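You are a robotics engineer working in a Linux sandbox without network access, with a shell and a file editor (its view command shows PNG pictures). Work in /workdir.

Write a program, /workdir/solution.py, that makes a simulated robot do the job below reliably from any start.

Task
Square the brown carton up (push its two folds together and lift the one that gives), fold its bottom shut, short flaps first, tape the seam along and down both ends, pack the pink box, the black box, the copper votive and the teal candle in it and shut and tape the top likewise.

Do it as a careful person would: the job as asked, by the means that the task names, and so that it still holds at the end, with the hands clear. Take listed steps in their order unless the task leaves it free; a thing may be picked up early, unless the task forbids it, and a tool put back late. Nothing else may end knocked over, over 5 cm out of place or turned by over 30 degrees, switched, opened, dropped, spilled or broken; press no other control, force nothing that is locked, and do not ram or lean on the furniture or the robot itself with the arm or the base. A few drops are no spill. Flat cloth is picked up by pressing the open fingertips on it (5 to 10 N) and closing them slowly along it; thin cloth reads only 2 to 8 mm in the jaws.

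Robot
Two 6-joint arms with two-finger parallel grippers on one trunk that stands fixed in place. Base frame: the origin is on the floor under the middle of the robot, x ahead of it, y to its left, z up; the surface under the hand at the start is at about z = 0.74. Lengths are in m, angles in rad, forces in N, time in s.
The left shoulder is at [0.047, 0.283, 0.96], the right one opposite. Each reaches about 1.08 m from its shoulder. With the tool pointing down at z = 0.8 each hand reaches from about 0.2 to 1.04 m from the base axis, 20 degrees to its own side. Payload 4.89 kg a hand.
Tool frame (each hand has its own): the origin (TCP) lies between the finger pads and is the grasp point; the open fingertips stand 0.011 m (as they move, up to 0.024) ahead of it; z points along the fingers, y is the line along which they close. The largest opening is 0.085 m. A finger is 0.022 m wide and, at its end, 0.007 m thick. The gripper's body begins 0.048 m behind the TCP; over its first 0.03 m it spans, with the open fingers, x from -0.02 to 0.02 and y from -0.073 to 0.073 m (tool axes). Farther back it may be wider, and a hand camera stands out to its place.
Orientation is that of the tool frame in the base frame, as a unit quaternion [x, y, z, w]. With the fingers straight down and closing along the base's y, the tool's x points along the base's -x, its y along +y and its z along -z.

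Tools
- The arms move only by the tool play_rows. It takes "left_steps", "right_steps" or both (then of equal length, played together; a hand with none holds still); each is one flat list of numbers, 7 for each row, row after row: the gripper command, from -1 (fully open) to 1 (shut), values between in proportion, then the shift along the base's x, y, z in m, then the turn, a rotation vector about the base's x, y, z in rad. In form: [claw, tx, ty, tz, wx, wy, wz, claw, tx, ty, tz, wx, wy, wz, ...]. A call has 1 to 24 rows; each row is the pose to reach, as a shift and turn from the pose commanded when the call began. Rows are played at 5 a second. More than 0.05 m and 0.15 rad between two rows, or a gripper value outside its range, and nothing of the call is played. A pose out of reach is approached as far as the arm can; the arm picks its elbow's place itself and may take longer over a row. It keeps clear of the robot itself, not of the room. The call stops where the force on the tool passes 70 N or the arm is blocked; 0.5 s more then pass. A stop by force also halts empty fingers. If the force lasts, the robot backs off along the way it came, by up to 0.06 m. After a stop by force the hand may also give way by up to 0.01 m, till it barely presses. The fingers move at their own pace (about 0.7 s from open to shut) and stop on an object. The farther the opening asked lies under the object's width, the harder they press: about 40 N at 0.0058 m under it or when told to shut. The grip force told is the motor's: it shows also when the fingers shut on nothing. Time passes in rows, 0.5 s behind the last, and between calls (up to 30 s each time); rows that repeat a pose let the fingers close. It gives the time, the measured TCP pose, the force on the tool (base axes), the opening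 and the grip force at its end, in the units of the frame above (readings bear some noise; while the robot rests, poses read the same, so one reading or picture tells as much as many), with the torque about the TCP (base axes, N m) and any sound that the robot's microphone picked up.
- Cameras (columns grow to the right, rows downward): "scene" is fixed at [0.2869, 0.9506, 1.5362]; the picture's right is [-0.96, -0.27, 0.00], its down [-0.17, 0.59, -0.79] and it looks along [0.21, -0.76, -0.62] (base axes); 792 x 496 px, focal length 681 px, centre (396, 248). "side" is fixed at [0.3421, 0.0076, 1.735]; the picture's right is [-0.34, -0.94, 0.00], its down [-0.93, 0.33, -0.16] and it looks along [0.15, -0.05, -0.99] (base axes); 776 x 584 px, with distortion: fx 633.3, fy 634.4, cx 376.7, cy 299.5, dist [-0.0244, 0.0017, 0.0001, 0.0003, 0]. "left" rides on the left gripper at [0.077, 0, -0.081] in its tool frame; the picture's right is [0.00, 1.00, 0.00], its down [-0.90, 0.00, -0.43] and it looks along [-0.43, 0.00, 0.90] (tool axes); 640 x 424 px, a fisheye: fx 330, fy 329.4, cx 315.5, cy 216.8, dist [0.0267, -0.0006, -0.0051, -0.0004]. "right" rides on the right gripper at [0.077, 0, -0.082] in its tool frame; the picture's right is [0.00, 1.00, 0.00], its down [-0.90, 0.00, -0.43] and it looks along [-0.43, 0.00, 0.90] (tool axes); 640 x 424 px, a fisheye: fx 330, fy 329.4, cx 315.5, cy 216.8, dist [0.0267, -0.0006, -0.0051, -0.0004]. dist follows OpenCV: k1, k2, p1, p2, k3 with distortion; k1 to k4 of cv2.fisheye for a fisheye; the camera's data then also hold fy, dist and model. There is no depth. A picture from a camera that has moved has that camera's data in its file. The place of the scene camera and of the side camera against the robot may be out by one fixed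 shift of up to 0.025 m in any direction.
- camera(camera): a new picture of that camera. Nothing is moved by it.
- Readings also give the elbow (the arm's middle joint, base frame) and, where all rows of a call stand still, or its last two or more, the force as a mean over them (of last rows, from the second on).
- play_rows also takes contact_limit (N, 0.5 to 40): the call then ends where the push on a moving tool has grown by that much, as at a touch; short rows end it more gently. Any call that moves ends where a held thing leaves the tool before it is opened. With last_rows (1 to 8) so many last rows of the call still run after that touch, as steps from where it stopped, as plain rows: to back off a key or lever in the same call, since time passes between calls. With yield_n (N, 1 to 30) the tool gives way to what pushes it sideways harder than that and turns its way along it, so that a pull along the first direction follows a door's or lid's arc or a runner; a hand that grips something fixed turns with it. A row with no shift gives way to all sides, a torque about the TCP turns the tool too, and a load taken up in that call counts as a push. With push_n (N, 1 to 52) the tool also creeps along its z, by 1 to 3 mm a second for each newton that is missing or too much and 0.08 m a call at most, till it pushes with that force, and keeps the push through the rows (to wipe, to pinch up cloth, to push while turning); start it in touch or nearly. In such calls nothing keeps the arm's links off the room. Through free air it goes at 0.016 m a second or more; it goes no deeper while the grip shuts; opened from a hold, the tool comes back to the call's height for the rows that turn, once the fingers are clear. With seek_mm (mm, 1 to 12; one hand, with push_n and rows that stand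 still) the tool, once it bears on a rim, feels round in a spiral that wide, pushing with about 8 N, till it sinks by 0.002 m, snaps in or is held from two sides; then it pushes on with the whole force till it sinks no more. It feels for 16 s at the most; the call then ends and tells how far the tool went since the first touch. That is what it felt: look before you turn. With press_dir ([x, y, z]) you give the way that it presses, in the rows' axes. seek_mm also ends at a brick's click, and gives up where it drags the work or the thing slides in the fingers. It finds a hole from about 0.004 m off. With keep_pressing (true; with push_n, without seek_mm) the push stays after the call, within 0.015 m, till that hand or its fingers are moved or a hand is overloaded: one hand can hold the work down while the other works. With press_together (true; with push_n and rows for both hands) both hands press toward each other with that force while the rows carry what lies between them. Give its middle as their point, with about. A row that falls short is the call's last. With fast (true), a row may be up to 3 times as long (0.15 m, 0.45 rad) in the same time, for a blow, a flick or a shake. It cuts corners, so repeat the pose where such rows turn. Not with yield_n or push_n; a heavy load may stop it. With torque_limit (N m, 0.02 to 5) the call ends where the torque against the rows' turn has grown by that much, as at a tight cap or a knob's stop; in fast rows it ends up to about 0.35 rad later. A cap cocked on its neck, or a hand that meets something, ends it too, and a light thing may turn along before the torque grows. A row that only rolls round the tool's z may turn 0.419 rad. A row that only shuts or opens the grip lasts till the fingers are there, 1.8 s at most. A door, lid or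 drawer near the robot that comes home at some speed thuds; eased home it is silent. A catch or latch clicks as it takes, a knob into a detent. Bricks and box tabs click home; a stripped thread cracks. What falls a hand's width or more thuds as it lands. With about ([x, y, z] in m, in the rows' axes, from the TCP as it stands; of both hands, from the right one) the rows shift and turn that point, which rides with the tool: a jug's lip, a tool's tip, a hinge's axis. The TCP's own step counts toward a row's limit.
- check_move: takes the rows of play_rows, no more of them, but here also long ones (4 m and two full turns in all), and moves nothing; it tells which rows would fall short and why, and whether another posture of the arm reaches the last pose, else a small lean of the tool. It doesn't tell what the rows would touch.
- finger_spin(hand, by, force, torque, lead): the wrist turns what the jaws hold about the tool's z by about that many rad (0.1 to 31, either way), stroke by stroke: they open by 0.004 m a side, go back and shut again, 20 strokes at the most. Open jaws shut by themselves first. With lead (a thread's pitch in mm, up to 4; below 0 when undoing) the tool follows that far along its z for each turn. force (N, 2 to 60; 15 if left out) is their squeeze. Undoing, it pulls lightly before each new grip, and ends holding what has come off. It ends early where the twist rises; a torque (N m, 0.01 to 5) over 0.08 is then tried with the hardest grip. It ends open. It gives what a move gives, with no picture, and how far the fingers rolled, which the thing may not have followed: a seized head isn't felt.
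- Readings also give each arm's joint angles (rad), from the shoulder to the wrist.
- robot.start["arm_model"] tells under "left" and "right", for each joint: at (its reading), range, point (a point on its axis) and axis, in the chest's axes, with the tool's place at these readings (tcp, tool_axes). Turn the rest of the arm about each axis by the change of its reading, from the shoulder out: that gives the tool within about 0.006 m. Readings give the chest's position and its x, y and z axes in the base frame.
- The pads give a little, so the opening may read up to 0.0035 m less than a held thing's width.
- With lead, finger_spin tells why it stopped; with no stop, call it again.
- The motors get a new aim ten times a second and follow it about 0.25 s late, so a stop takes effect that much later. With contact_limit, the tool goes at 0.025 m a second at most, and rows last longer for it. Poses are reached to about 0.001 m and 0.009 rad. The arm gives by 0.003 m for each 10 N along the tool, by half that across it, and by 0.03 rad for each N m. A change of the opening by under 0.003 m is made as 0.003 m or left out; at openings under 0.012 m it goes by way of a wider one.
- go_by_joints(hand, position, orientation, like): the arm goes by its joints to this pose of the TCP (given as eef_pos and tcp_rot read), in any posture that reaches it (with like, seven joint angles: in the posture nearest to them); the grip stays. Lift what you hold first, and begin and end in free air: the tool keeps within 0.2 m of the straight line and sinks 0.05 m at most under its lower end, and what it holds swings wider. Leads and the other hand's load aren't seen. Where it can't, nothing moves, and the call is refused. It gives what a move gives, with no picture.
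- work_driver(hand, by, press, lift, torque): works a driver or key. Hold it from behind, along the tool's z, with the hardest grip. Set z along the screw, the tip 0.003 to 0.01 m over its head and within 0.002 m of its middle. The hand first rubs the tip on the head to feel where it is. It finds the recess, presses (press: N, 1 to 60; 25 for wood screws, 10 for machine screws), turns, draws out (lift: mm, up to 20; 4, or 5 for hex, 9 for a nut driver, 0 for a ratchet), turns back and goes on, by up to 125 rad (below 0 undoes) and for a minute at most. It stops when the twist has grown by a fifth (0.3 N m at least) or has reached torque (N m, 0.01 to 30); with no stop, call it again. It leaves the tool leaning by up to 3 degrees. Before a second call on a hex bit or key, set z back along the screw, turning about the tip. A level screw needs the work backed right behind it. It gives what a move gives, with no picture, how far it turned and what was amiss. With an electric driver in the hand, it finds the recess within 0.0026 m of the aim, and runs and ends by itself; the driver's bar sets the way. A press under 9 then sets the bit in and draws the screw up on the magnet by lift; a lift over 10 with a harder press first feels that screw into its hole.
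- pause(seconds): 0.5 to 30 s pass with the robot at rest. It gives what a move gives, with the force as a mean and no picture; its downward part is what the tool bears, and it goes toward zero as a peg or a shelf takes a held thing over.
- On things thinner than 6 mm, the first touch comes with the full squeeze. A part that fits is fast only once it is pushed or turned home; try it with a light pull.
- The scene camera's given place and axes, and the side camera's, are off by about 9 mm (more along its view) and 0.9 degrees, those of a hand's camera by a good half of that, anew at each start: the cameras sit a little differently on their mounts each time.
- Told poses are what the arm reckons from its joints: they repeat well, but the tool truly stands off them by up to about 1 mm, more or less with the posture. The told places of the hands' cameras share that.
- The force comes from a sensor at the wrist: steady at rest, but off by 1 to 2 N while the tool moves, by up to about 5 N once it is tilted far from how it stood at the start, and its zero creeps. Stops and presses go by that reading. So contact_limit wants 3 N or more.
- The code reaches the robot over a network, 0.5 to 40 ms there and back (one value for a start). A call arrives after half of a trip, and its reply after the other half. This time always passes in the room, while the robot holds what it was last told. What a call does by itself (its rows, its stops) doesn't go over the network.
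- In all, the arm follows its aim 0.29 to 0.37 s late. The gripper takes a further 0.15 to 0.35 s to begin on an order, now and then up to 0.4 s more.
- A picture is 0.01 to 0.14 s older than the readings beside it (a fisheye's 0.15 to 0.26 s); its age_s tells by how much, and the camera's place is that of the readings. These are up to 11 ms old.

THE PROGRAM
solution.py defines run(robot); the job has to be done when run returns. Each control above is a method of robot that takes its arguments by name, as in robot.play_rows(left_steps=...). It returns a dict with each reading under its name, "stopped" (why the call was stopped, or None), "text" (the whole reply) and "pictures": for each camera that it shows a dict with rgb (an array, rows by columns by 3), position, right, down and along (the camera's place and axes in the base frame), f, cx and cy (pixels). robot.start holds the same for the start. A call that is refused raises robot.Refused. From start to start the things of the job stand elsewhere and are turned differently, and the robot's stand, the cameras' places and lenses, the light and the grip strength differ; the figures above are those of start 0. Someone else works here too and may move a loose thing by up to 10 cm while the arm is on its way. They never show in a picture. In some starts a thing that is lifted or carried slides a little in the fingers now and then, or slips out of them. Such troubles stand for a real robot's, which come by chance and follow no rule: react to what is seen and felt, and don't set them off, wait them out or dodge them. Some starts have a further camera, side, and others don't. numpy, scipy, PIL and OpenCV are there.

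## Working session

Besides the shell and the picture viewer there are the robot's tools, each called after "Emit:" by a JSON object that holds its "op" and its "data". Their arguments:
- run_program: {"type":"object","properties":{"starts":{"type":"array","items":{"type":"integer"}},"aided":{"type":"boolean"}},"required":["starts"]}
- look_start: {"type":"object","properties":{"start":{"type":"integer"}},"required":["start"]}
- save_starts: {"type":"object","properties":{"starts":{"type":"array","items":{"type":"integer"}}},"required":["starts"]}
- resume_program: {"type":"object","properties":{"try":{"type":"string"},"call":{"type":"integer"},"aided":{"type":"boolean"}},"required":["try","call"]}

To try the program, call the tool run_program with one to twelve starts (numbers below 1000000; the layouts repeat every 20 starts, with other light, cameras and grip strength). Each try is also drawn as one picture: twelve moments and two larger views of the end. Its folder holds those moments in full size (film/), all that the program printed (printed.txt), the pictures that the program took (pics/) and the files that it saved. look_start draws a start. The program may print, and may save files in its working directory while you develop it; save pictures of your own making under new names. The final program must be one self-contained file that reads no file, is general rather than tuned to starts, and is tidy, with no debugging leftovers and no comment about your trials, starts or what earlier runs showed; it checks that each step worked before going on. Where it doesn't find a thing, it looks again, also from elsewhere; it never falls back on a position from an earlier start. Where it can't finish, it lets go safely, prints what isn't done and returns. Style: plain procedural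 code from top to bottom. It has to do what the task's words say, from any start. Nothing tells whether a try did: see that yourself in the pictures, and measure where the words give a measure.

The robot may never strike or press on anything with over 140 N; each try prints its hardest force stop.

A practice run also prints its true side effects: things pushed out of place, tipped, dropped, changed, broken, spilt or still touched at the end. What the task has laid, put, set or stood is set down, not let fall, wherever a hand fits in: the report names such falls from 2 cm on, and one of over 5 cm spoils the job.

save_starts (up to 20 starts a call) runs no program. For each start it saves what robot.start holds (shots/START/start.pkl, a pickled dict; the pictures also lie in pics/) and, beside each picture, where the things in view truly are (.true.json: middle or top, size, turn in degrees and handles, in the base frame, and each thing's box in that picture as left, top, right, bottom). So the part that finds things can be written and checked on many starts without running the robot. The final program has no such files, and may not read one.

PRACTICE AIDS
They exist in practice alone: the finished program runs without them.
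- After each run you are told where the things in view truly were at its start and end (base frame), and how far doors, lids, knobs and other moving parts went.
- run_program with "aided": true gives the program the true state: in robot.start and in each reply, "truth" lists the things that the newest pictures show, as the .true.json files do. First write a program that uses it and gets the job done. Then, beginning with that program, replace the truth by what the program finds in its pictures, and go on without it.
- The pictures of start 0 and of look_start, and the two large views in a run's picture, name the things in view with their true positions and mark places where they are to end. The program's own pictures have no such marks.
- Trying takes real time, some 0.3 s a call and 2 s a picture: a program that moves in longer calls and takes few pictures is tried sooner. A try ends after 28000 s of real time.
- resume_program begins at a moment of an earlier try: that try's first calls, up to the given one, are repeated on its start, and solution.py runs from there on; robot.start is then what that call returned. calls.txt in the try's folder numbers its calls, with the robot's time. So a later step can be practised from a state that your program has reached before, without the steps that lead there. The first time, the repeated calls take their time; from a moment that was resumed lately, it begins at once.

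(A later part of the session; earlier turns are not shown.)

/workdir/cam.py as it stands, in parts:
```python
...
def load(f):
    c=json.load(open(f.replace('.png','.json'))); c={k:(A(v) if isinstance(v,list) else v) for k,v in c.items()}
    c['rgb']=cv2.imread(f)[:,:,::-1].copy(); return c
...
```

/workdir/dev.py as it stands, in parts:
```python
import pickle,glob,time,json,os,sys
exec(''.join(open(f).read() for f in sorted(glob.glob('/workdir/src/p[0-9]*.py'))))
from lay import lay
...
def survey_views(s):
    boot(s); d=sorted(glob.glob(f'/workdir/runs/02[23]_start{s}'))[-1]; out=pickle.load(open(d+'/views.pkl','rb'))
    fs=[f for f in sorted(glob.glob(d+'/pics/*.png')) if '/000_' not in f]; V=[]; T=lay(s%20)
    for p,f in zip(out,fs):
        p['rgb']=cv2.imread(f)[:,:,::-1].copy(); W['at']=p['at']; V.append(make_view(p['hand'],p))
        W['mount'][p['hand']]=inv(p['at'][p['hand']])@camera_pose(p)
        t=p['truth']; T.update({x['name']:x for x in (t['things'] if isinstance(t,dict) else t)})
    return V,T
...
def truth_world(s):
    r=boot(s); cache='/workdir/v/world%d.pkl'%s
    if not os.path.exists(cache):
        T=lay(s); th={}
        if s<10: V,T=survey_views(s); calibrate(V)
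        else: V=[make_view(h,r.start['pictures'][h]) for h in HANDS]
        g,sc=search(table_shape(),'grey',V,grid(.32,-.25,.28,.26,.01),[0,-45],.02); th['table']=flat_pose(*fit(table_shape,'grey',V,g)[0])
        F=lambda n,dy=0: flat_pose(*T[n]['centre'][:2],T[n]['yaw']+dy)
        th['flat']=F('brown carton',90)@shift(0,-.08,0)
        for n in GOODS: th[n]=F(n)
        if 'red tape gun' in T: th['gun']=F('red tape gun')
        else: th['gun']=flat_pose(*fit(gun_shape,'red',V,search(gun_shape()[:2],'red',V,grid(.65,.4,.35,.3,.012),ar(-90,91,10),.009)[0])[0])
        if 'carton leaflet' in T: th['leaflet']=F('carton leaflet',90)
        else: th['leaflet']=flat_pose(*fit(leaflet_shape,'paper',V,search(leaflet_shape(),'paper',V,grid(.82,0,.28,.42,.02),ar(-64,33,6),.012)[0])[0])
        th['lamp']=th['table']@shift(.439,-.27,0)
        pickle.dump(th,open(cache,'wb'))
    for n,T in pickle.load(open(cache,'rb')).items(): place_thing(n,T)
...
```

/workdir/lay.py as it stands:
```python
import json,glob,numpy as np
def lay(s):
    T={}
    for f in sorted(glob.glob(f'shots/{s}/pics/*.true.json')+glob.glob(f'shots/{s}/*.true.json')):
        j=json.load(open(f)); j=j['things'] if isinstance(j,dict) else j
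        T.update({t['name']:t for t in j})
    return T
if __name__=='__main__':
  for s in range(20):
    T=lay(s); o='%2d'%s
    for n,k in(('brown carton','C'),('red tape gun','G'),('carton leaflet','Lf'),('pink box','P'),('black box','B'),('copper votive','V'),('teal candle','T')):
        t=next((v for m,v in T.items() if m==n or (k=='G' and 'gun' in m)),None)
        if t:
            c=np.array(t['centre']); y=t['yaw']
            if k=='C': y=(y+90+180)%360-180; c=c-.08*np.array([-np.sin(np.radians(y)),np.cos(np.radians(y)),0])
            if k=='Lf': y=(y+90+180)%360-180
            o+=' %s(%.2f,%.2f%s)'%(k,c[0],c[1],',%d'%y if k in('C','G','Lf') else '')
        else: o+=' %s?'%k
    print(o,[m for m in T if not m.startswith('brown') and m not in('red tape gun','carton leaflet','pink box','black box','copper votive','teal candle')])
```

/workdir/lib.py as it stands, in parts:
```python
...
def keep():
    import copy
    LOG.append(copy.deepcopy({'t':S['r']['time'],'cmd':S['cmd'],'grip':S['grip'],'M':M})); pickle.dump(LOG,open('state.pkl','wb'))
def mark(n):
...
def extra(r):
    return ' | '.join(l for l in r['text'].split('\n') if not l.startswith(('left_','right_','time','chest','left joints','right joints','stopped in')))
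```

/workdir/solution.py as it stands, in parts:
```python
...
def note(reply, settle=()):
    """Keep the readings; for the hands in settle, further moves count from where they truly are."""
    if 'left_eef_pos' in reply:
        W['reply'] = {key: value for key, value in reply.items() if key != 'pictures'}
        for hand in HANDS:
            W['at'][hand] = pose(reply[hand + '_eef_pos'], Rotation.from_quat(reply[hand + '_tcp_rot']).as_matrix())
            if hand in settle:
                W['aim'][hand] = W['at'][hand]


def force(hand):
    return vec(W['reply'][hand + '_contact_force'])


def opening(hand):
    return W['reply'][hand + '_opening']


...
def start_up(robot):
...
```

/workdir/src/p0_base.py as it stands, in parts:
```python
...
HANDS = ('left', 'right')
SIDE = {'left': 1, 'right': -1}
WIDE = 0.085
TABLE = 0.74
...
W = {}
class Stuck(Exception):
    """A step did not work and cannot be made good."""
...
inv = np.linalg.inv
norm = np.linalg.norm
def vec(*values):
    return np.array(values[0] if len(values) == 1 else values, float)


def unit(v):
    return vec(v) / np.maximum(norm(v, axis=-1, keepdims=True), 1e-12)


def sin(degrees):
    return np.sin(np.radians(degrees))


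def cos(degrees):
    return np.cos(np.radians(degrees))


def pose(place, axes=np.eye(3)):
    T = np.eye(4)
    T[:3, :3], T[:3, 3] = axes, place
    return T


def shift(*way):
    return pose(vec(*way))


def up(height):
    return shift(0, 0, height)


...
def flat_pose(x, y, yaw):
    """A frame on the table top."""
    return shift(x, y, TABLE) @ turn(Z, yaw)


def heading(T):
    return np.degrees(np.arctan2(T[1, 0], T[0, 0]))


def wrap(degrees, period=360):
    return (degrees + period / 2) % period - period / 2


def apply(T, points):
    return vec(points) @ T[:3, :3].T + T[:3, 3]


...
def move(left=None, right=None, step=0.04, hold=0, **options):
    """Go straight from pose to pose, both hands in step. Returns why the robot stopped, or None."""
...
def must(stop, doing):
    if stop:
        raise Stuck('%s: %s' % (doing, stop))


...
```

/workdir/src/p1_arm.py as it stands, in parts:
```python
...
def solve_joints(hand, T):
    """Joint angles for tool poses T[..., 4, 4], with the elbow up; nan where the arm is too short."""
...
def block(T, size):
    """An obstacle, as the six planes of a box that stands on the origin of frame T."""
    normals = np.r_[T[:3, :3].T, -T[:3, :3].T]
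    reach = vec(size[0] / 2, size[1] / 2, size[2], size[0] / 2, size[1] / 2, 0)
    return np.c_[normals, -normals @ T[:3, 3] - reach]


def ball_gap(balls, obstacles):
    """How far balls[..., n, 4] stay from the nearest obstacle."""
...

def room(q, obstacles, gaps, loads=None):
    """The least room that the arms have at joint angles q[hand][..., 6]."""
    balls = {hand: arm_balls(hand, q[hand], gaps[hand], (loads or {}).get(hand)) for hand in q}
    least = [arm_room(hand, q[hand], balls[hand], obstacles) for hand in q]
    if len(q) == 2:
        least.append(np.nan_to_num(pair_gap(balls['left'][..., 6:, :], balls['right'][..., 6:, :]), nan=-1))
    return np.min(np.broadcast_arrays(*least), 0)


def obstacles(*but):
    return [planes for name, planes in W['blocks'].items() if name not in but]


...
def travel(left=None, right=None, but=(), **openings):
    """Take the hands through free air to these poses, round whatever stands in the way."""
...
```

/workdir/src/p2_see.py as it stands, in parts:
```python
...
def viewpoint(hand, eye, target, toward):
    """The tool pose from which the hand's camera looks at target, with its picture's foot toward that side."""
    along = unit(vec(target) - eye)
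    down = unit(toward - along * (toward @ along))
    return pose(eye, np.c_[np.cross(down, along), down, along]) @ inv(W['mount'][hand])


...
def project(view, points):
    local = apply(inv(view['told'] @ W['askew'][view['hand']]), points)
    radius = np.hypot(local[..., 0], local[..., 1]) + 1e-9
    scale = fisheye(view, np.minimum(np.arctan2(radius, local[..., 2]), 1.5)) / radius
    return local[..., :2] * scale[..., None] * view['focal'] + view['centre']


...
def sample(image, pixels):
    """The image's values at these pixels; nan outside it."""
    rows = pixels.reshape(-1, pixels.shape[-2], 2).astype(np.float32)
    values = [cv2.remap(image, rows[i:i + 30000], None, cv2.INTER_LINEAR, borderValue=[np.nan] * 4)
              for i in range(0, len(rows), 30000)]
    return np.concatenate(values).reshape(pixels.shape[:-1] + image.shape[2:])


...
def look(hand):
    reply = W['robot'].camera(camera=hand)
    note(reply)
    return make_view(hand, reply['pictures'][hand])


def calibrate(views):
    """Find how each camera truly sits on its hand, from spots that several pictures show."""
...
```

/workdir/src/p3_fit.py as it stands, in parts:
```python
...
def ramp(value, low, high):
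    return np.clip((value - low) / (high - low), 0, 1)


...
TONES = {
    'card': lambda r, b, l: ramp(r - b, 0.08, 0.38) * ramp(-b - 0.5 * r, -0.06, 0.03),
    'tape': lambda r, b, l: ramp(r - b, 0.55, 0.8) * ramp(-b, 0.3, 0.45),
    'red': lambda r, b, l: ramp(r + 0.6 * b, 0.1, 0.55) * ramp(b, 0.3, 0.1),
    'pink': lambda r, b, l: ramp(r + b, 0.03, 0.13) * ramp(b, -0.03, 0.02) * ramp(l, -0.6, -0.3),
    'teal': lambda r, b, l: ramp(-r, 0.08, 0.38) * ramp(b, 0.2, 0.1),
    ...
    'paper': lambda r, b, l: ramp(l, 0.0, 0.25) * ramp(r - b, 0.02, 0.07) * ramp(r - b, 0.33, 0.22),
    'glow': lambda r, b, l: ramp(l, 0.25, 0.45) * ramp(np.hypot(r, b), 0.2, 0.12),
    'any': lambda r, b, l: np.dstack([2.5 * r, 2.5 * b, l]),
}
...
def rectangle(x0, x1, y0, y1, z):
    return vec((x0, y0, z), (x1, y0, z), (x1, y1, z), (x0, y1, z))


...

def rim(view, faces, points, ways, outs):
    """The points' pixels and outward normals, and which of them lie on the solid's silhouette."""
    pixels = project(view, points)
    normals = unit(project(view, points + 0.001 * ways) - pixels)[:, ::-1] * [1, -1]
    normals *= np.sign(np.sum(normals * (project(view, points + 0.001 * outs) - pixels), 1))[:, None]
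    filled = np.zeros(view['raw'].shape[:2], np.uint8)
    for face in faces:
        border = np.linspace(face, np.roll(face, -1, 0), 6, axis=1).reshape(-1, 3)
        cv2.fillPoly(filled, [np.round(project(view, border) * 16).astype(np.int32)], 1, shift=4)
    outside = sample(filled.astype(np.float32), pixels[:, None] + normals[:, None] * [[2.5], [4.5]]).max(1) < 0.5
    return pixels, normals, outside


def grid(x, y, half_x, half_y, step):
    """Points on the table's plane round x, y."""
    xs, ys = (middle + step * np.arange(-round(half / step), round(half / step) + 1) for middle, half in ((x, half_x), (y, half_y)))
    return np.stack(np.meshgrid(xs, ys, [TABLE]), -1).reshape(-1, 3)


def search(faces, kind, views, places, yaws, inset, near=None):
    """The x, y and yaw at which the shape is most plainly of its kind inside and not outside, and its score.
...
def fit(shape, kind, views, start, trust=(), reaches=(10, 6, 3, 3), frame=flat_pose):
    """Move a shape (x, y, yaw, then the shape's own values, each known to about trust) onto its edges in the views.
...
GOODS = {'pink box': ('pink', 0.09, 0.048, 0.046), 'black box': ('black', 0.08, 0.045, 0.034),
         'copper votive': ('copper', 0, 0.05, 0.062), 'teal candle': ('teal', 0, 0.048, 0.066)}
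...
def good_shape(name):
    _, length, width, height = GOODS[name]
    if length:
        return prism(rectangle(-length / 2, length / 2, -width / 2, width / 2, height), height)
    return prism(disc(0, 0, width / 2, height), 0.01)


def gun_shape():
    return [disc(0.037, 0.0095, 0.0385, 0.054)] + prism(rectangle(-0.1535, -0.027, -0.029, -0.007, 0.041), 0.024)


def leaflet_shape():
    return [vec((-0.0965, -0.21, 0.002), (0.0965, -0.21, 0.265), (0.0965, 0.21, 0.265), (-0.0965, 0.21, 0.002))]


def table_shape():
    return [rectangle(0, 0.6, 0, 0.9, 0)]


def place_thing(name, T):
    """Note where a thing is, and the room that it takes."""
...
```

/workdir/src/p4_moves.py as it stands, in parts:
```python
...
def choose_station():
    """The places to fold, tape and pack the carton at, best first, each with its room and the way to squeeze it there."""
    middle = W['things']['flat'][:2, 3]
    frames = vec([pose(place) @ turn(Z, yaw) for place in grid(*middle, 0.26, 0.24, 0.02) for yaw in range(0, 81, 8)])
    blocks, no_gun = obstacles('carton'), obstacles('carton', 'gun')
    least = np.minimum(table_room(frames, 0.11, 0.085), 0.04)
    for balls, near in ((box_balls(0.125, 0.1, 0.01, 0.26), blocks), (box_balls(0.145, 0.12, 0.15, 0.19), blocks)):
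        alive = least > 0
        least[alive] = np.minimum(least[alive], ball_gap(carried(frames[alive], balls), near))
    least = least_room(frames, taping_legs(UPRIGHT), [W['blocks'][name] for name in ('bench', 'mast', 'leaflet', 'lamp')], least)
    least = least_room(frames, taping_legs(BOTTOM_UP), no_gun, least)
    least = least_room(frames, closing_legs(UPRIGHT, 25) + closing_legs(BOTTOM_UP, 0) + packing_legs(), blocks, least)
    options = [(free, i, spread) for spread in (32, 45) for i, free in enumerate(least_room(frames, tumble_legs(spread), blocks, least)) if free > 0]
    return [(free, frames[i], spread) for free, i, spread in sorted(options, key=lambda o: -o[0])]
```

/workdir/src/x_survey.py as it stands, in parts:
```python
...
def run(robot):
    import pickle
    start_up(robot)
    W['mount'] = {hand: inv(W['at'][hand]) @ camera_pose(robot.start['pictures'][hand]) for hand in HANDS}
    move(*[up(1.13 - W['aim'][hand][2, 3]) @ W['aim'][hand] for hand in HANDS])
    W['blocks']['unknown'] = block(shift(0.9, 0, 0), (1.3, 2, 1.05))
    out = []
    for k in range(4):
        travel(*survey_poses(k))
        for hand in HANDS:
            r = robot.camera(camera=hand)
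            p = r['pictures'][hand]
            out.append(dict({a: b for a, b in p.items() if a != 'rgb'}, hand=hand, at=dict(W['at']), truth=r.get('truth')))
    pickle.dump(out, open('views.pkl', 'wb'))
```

```bash
cd /workdir; python3 --version; python3 - <<'EOF'
import re
s=open('src/p3_fit.py').read()
old=s[s.index("def rim(view"):s.index("def grid(")]
new='''def silhouette(view, faces):
    filled = np.zeros(view['raw'].shape[:2], np.uint8)
    for face in faces:
        border = np.linspace(face, np.roll(face, -1, 0), 6, axis=1).reshape(-1, 3)
        cv2.fillPoly(filled, [np.round(project(view, border) * 16).astype(np.int32)], 1, shift=4)
    return filled


def cover(views, faces):
    """The views without what these faces fill."""
    return [dict({key: value for key, value in view.items() if key not in TONES},
                 colours=np.where(silhouette(view, faces)[..., None], np.float32('nan'), view['colours'])) for view in views]


def rim(view, faces, points, ways, outs):
    """The points' pixels and outward normals, and which of them lie on the solid's silhouette."""
    pixels = project(view, points)
    normals = unit(project(view, points + 0.001 * ways) - pixels)[:, ::-1] * [1, -1]
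    normals *= np.sign(np.sum(normals * (project(view, points + 0.001 * outs) - pixels), 1))[:, None]
    beyond = sample(silhouette(view, faces).astype(np.float32), pixels[:, None] + normals[:, None] * [[2.5], [4.5]])
    return pixels, normals, beyond.max(1) < 0.5


'''
s=s.replace(old,new)
s=s.replace('''def table_shape():''','''def lamp_shape():
    return [vec((0, -0.143, 0.273), (0, 0.143, 0.273), (0, 0.143, 0.085), (0, -0.143, 0.085))]


def table_shape():''')
open('src/p3_fit.py','w').write(s)
EOF
cat > src/p5_find.py <<'EOF'
# ---------------------------------------------------------------- finding the things

# For each hand's camera: where it is, the spot of the table that it looks at, and the side of its picture's foot.
SURVEY = [(((0.38, 0.35, 1.3), (0.62, 0.35), 0), ((0.32, -0.18, 1.3), (0.55, -0.15), 0)),
          (((0.55, 0.24, 1.26), (0.6, -0.1), -75), ((0.5, -0.25, 1.36), (0.6, -0.42), -70)),
          (((0.55, 0.42, 1.28), (0.65, 0.55), 70), ((0.55, -0.14, 1.26), (0.6, 0.18), 75)),
          (((0.56, 0.25, 1.23), (0.56, 0.2), 0), ((0.54, -0.14, 1.23), (0.54, -0.12), 0))]

# name: tone, shape, the faces to search by, step, yaws, inset, and the least score and share of outline that will do
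SOUGHT = {
    'table': ('grey', table_shape, table_shape(), 0.02, range(-60, 31, 5), 0.02, 0.15, 0.25),
    'leaflet': ('paper', leaflet_shape, leaflet_shape(), 0.02, range(-66, 37, 6), 0.012, 0.1, 0.3),
    'lamp': ('glow', lamp_shape, lamp_shape(), 0.02, range(30, 151, 10), 0.02, 0.25, 0.4),
    'flat': ('card', flat_shape, [rectangle(-0.131, 0.131, -0.183, 0.183, 0.008)], 0.02, range(-88, 89, 8), 0.015, 0.45, 0.6),
    'gun': ('red', gun_shape, gun_shape()[:2], 0.012, range(-120, 121, 10), 0.009, 0.35, 0.55),
}


def values_of(T):
    return vec(T[0, 3], T[1, 3], heading(T))


def table_places(step, near=None):
    """Places to search: all over the table, or round a pose."""
    places = grid(0.6, 0.1, 0.6, 0.7, step) if near is None else grid(*near[:2, 3], 0.13, 0.13, step)
    local = apply(inv(W['things']['table']), places)
    return places[(local[:, :2] > 0).all(1) & (local[:, :2] < (0.62, 1.1)).all(1)]


def find(name, views, near=None):
    """The pose of a thing in these views, sought everywhere or round near; None if it is not to be seen."""
    if name in GOODS:
        return find_good(name, views, near)
    kind, shape, faces, step, yaws, inset, least_score, least_share = SOUGHT[name]
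    if name == 'table':
        places = grid(0.32, -0.25, 0.28, 0.26, step)
    elif name == 'lamp':
        places = apply(W['things']['table'] @ up(-TABLE), grid(0.35, -0.3, 0.3, 0.2, step))
    else:
        places = table_places(step, near)
    guess, score = search(faces, kind, views, places, yaws, inset)
    values, share = fit(shape, kind, views, guess)
    trace(name, values, score, share)
    return flat_pose(*values) if score > least_score and share > least_share else None


def find_good(name, views, near):
    kind, length, _, _ = GOODS[name]
    faces = good_shape(name)
    places = table_places(0.01, near)
    if 'leaflet' in W['things']:
        views = cover(views, [apply(W['things']['leaflet'], face) for face in leaflet_shape()])
    spots = np.c_[places + 0.005 * Z, np.full(len(places), 0.01)][:, None]
    places = places[ball_gap(spots, [W['blocks'][other] for other in ('carton', 'gun', 'leaflet') if other in W['blocks']]) > 0]
    for _ in range(3):
        guess, score = search(faces[:1], kind, views, places, range(0, 180, 15) if length else [0], 0.009)
        yaws = guess[2] + np.arange(-24, 25, 6) if length else [0]
        start, _ = search(faces[:1], 'any', views, grid(*guess[:2], 0.024, 0.024, 0.004), yaws, 0.003)
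        values, share = fit(lambda: faces, 'any', views, start, reaches=(3, 3))
        trace(name, values, score, share)
        if share > 0.65 and score > 0.12:
            return flat_pose(values[0], values[1], values[2] if length else 0)
        places = places[norm(places[:, :2] - guess[:2], axis=1) > 0.03]
    return None


def vantage(hand, target, distance, swing=0, other=None):
    """A pose with room from which the hand's camera looks down at the target, from its own side if it can.

    The other hand is at the poses other meanwhile, if they are given."""
    wanted = SIDE[hand] * (125 + swing)
    options = sorted(itertools.product(range(0, 360, 15), (50, 60, 70, 80), (1, 1.2)),
                     key=lambda o: abs(wrap(o[0] - wanted)) + 1.5 * abs(o[1] - 58) + 100 * o[2])
    poses = vec([viewpoint(hand, target + scale * distance * vec(cos(around) * cos(high), sin(around) * cos(high), sin(high)),
                           target, -vec(cos(around), sin(around), 0)) for around, high, scale in options])
    q = {hand: solve_joints(hand, poses)[:, None]}
    if other is not None:
        second = HANDS[hand == 'left']
        q[second] = solve_joints(second, np.reshape(other, (1, -1, 4, 4)))
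    free = room(q, obstacles(), dict.fromkeys(HANDS, WIDE), W['load'], only=hand).min(1)
    if free.max() < 0:
        raise Stuck('no place to look from')
    return poses[np.argmax(free >= min(0.04, free.max()))]


def inspect(target, distance=0.4, swing=0):
    """Pictures of a spot from both hands."""
    left = vantage('left', target, distance, swing)
    travel(left, vantage('right', target, distance, swing, left))
    return [look(hand) for hand in HANDS]


def survey():
    must(move(*[up(max(0, 1.13 - W['aim'][hand][2, 3])) @ W['aim'][hand] for hand in HANDS]), 'raising the hands')
    W['blocks']['unknown'] = block(shift(0.9, 0, 0), (1.3, 2, 1.05))
    views = []
    for aside in (0, 0.06, -0.05):
        for pair in SURVEY:
            travel(*[viewpoint(hand, vec(eye) + aside * X, (*spot, TABLE), vec(cos(foot), sin(foot), 0))
                     for hand, (eye, spot, foot) in zip(HANDS, pair)])
            views += [look(hand) for hand in HANDS]
        calibrate(views)
        for name in (*SOUGHT, *GOODS):
            if name not in W['things'] and (name == 'table' or 'table' in W['things']):
                found = find(name, views[-8:])
                if found is not None:
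                    place_thing(name, found)
        missing = [name for name in (*SOUGHT, *GOODS) if name not in W['things'] and name != 'lamp']
        if not missing:
            del W['blocks']['unknown']
            W['gun home'] = W['things']['gun']
            return
    raise Stuck('not found: ' + ', '.join(missing))


EOF
python3 - <<'EOF'
s=open('/workdir/src/p1_arm.py').read()
s=s.replace('''def room(q, obstacles, gaps, loads=None):
    """The least room that the arms have at joint angles q[hand][..., 6]."""''','''def room(q, obstacles, gaps, loads=None, only=None):
    """The least room that the arms (or only one of them) have at joint angles q[hand][..., 6]."""''')
s=s.replace("for hand in q]\n    if len(q) == 2:","for hand in q if only in (None, hand)]\n    if len(q) == 2:")
open('/workdir/src/p1_arm.py','w').write(s)
EOF
cat >> dev.py <<'EOF'

def trace(*a): print('   ',*[np.round(x,3) if isinstance(x,(float,np.ndarray,np.floating)) else x for x in a])
EOF
cat > t1.py <<'EOF'
exec(open('dev.py').read())
LOGS=[]
def trace(*a): LOGS.append(a)
for s in map(int,sys.argv[1:]):
    V,T=survey_views(s); t=time.time(); calibrate(V); o='%d'%s
    for n in (*SOUGHT,*GOODS):
        LOGS.clear(); F=find(n,V)
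        o+=' | %s %.2f %.2f'%(n[:4],*LOGS[-1][2:])+('x%d'%len(LOGS) if len(LOGS)>1 else '')
        if F is None: o+=' NONE'; continue
        place_thing(n,F)
        if n in GOODS: o+=' e%.0f'%(1000*norm(F[:2,3]-T[n]['centre'][:2]))
    print(o,'%.0fs'%(time.time()-t))
    pickle.dump(W['things'],open('/workdir/v/world%d.pkl'%s,'wb'))
EOF
(python3 t1.py 0 1 2 3 4 > v/o1.txt 2>&1 &  python3 t1.py 5 6 7 8 9 > v/o2.txt 2>&1; wait); cat v/o1.txt v/o2.txt
```

```text
Python 3.13.15
0 | tabl 0.42 0.50 | leaf 0.53 0.71 | lamp 0.30 0.46 | flat 0.88 0.98 | gun 0.76 0.88 | pink 0.38 0.89 e1 | blac 0.21 0.82x2 e2 | copp 0.79 0.81 e0 | teal 0.50 0.93 e2 12s
1 | tabl 0.44 0.54 | leaf 0.37 0.71 | lamp 0.27 0.47 | flat 0.83 0.96 | gun 0.65 0.89 | pink 0.39 0.81 e1 | blac 0.45 0.89 e2 | copp 0.81 0.87 e2 | teal 0.80 0.91 e1 12s
2 | tabl 0.39 0.49 | leaf 0.35 0.65 | lamp 0.21 0.29 NONE | flat 0.87 0.94 | gun 0.66 0.86 | pink 0.53 0.82 e0 | blac 0.45 0.79 e4 | copp 0.80 0.78 e2 | teal 0.74 0.92 e1 12s
3 | tabl 0.49 0.49 | leaf 0.37 0.66 | lamp 0.59 0.97 | flat 0.85 0.96 | gun 0.61 0.89 | pink 0.58 0.98 e1 | blac 0.44 0.90 e0 | copp 0.87 0.81 e1 | teal 0.70 0.89 e1 11s
4 | tabl 0.41 0.45 | leaf 0.20 0.46 | lamp 0.22 0.12 NONE | flat 0.79 0.95 | gun 0.73 0.89 | pink 0.63 0.89 e1 | blac 0.40 0.94 e1 | copp 0.81 0.77 e1 | teal 0.74 0.93 e1 11s
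5 | tabl 0.41 0.50 | leaf 0.33 0.59 | lamp 0.20 0.35 NONE | flat 0.87 0.96 | gun 0.76 0.88 | pink 0.62 0.91 e2 | blac 0.33 0.91 e1 | copp 0.76 0.82 e2 | teal 0.65 0.93 e2 10s
6 | tabl 0.42 0.46 | leaf 0.21 0.42 | lamp 0.27 0.36 NONE | flat 0.83 0.97 | gun 0.74 0.92 | pink 0.52 0.94 e1 | blac 0.49 0.95 e1 | copp 0.83 0.82 e1 | teal 0.77 0.91 e1 10s
7 | tabl 0.47 0.54 | leaf 0.26 0.60 | lamp 0.28 0.36 NONE | flat 0.83 0.95 | gun 0.61 0.87 | pink 0.62 0.96 e3 | blac 0.52 0.93 e3 | copp 0.80 0.84 e3 | teal 0.68 0.94 e3 11s
8 | tabl 0.49 0.51 | leaf 0.37 0.60 | lamp 0.27 0.95 | flat 0.86 0.97 | gun 0.75 0.92 | pink 0.68 0.97 e1 | blac 0.57 0.93 e0 | copp 0.85 0.84 e1 | teal 0.75 0.92 e1 11s
9 | tabl 0.40 0.44 | leaf 0.36 0.58 | lamp 0.35 0.51 | flat 0.87 0.97 | gun 0.57 0.84 | pink 0.34 0.82 e1 | blac 0.29 0.89 e1 | copp 0.80 0.85 e2 | teal 0.69 0.89 e1 12s
```

```bash
cd /workdir; python3 - <<'EOF'
s=open('src/p3_fit.py').read()
s=s.replace('''def lamp_shape():
    return [vec((0, -0.143, 0.273), (0, 0.143, 0.273), (0, 0.143, 0.085), (0, -0.143, 0.085))]


''','')
s=s.replace('''    elif name == 'lamp':
        W['blocks'][name] = block(T @ up(-0.7), (0.1, 0.32, 1.0))
''','''    elif name == 'table':
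        W['blocks']['beside the table'] = block(T @ shift(0.45, -0.4, -0.7), (0.36, 0.38, 1.0))
''')
s=s.replace("""    'glow': lambda r, b, l: ramp(l, 0.25, 0.45) * ramp(np.hypot(r, b), 0.2, 0.12),\n""",'')
open('src/p3_fit.py','w').write(s)
s=open('src/p5_find.py').read()
s=s.replace("""    'lamp': ('glow', lamp_shape, lamp_shape(), 0.02, range(30, 151, 10), 0.02, 0.25, 0.4),\n""",'')
s=s.replace('''    if name == 'table':
        places = grid(0.32, -0.25, 0.28, 0.26, step)
    elif name == 'lamp':
        places = apply(W['things']['table'] @ up(-TABLE), grid(0.35, -0.3, 0.3, 0.2, step))
    else:
        places = table_places(step, near)
''','''    places = grid(0.32, -0.25, 0.28, 0.26, step) if name == 'table' else table_places(step, near)
''')
s=s.replace(" and name != 'lamp']","]")
s=s.replace('''    for _ in range(3):
        guess, score = search(faces[:1], kind''','''    best, merit = None, 0
    for _ in range(3):
        guess, score = search(faces[:1], kind''')
s=s.replace('''        if share > 0.65 and score > 0.12:
            return flat_pose(values[0], values[1], values[2] if length else 0)
        places = places[norm(places[:, :2] - guess[:2], axis=1) > 0.03]
    return None
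''','''        if share > 0.65 and score > 0.12 and share + score > merit:
            best, merit = flat_pose(values[0], values[1], values[2] if length else 0), share + score
        if merit > 1.2 or score < 0.12:
            break
        places = places[norm(places[:, :2] - guess[:2], axis=1) > 0.03]
    return best
''')
open('src/p5_find.py','w').write(s)
s=open('src/p4_moves.py').read()
s=s.replace("('bench', 'mast', 'leaflet', 'lamp')","('bench', 'mast', 'leaflet', 'beside the table')")
open('src/p4_moves.py','w').write(s)
EOF
rm src/x_survey.py v/world*.pkl
cat > src/x_dev.py <<'EOF'

import pickle, copy, traceback, time as _time
DEV = dict(log=open('log.txt', 'w'), pics=[], states={}, truth={})
np.set_printoptions(suppress=True, precision=3, linewidth=200)


def trace(*a):
    def f(x):
        if np.shape(x) == (4, 4):
            return '(%.3f %.3f %.3f | %.1f)' % (*x[:3, 3], heading(x))
        return np.round(x, 3) if isinstance(x, (float, np.ndarray, np.floating)) else x
    print('%6.1f' % W['reply']['time'], *[f(x) for x in a], file=DEV['log'], flush=True)


def snapshot(name):
    DEV['states'][name] = copy.deepcopy({k: v for k, v in W.items() if k != 'robot'})
    pickle.dump(DEV['states'], open('state.pkl', 'wb'))


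class Proxy:
    def __init__(self, robot):
        self.r, self.start, self.Refused = robot, robot.start, robot.Refused

    def __getattr__(self, name):
        def call(**k):
            r = getattr(self.r, name)(**k)
            if name == 'camera':
                p = r['pictures'][k['camera']]
                t = r.get('truth') or []
                t = {x['name']: x for x in (t['things'] if isinstance(t, dict) else t)}
                DEV['truth'].update(t)
                DEV['pics'].append(dict({a: b for a, b in p.items() if a != 'rgb'}, hand=k['camera'], at=dict(W['at']), truth=t, t=W['reply']['time'],
                                        reply=W['reply'], askew=W['askew'], things=dict(W['things']), blocks=dict(W['blocks'])))
                pickle.dump(DEV['pics'], open('views.pkl', 'wb'))
                c = t.get('brown carton')
                if c:
                    trace('  pic', len(DEV['pics']) - 1, k['camera'], 'TRUE', c['centre'], c.get('yaw'), c.get('tilt'),
                          ' '.join('%s=%d' % (''.join(w[0] for w in n.split()[2:]), x['now']) for n, x in sorted(t.items()) if 'now' in x and 'carton' in n))
                else:
                    trace('  pic', len(DEV['pics']) - 1, k['camera'])
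            else:
                extra = ' | '.join(l for l in r['text'].split('\n') if not l.startswith(('left_', 'right_', 'time', 'chest', 'left joints', 'right joints')))
                print('%6.1f' % r['time'], '   .', *['%s%s F%s o%.0f' % (h[0], np.round(vec(r[h + '_eef_pos']) * 1000).astype(int).tolist(), r[h + '_contact_force'], r[h + '_opening'] * 1000)
                                                 for h in HANDS], extra[:230], file=DEV['log'], flush=True)
            return r
        return call


def run(robot):
    start_up(Proxy(robot))
    if STATE:
        W.update(pickle.loads(__import__('zlib').decompress(__import__('base64').b64decode(STATE))))
    for i, (what, step) in list(enumerate(STEPS))[FIRST:LAST]:
        snapshot(i)
        trace('=====', i, what)
        try:
            step()
        except Exception as why:
            print('FAILED', i, what, repr(why)[:200], 't=%.0f' % W['reply']['time'])
            trace(traceback.format_exc())
            break
    else:
        snapshot(i + 1)
        print('done', i, 't=%.0f' % W['reply']['time'])
    W['robot'].camera(camera='scene')
EOF
cat > mk <<'EOF'
#!/usr/bin/env python3
"""mk LAST [RUNDIR FIRST] | mk final"""
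import sys,pickle,glob,subprocess,base64,zlib,re
a=sys.argv[1:]
s=''.join(open(f).read() for f in sorted(glob.glob('/workdir/src/p[0-9]*.py')))
if a[0]=='final':
    s=re.sub(r'\n *trace\(.*','',s).rstrip()+'\n'
else:
    state,first=None,0
    if len(a)>1:
        d=glob.glob('/workdir/runs/%s*'%a[1])[0]; first=int(a[2]); Wd=pickle.load(open(d+'/state.pkl','rb'))[first]
        c=[l.split() for l in open(d+'/calls.txt')]; c=[x for x in c if float(x[1])<=Wd['reply']['time']+.051 and x[3]!='camera'][-1]
        print('resume',d.split('/')[-1],'call',c); state=base64.b64encode(zlib.compress(pickle.dumps(Wd)))
    s+='\nSTATE, FIRST, LAST = %r, %d, %d\n'%(state,first,int(a[0])+1)+open('/workdir/src/x_dev.py').read()
open('/workdir/solution.py','w').write(s); compile(s,'solution.py','exec'); subprocess.run('date')
EOF
echo "STEPS = [('survey', survey)]" > src/p9_run.py; ./mk 0
```

```text
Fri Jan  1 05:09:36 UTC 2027
```

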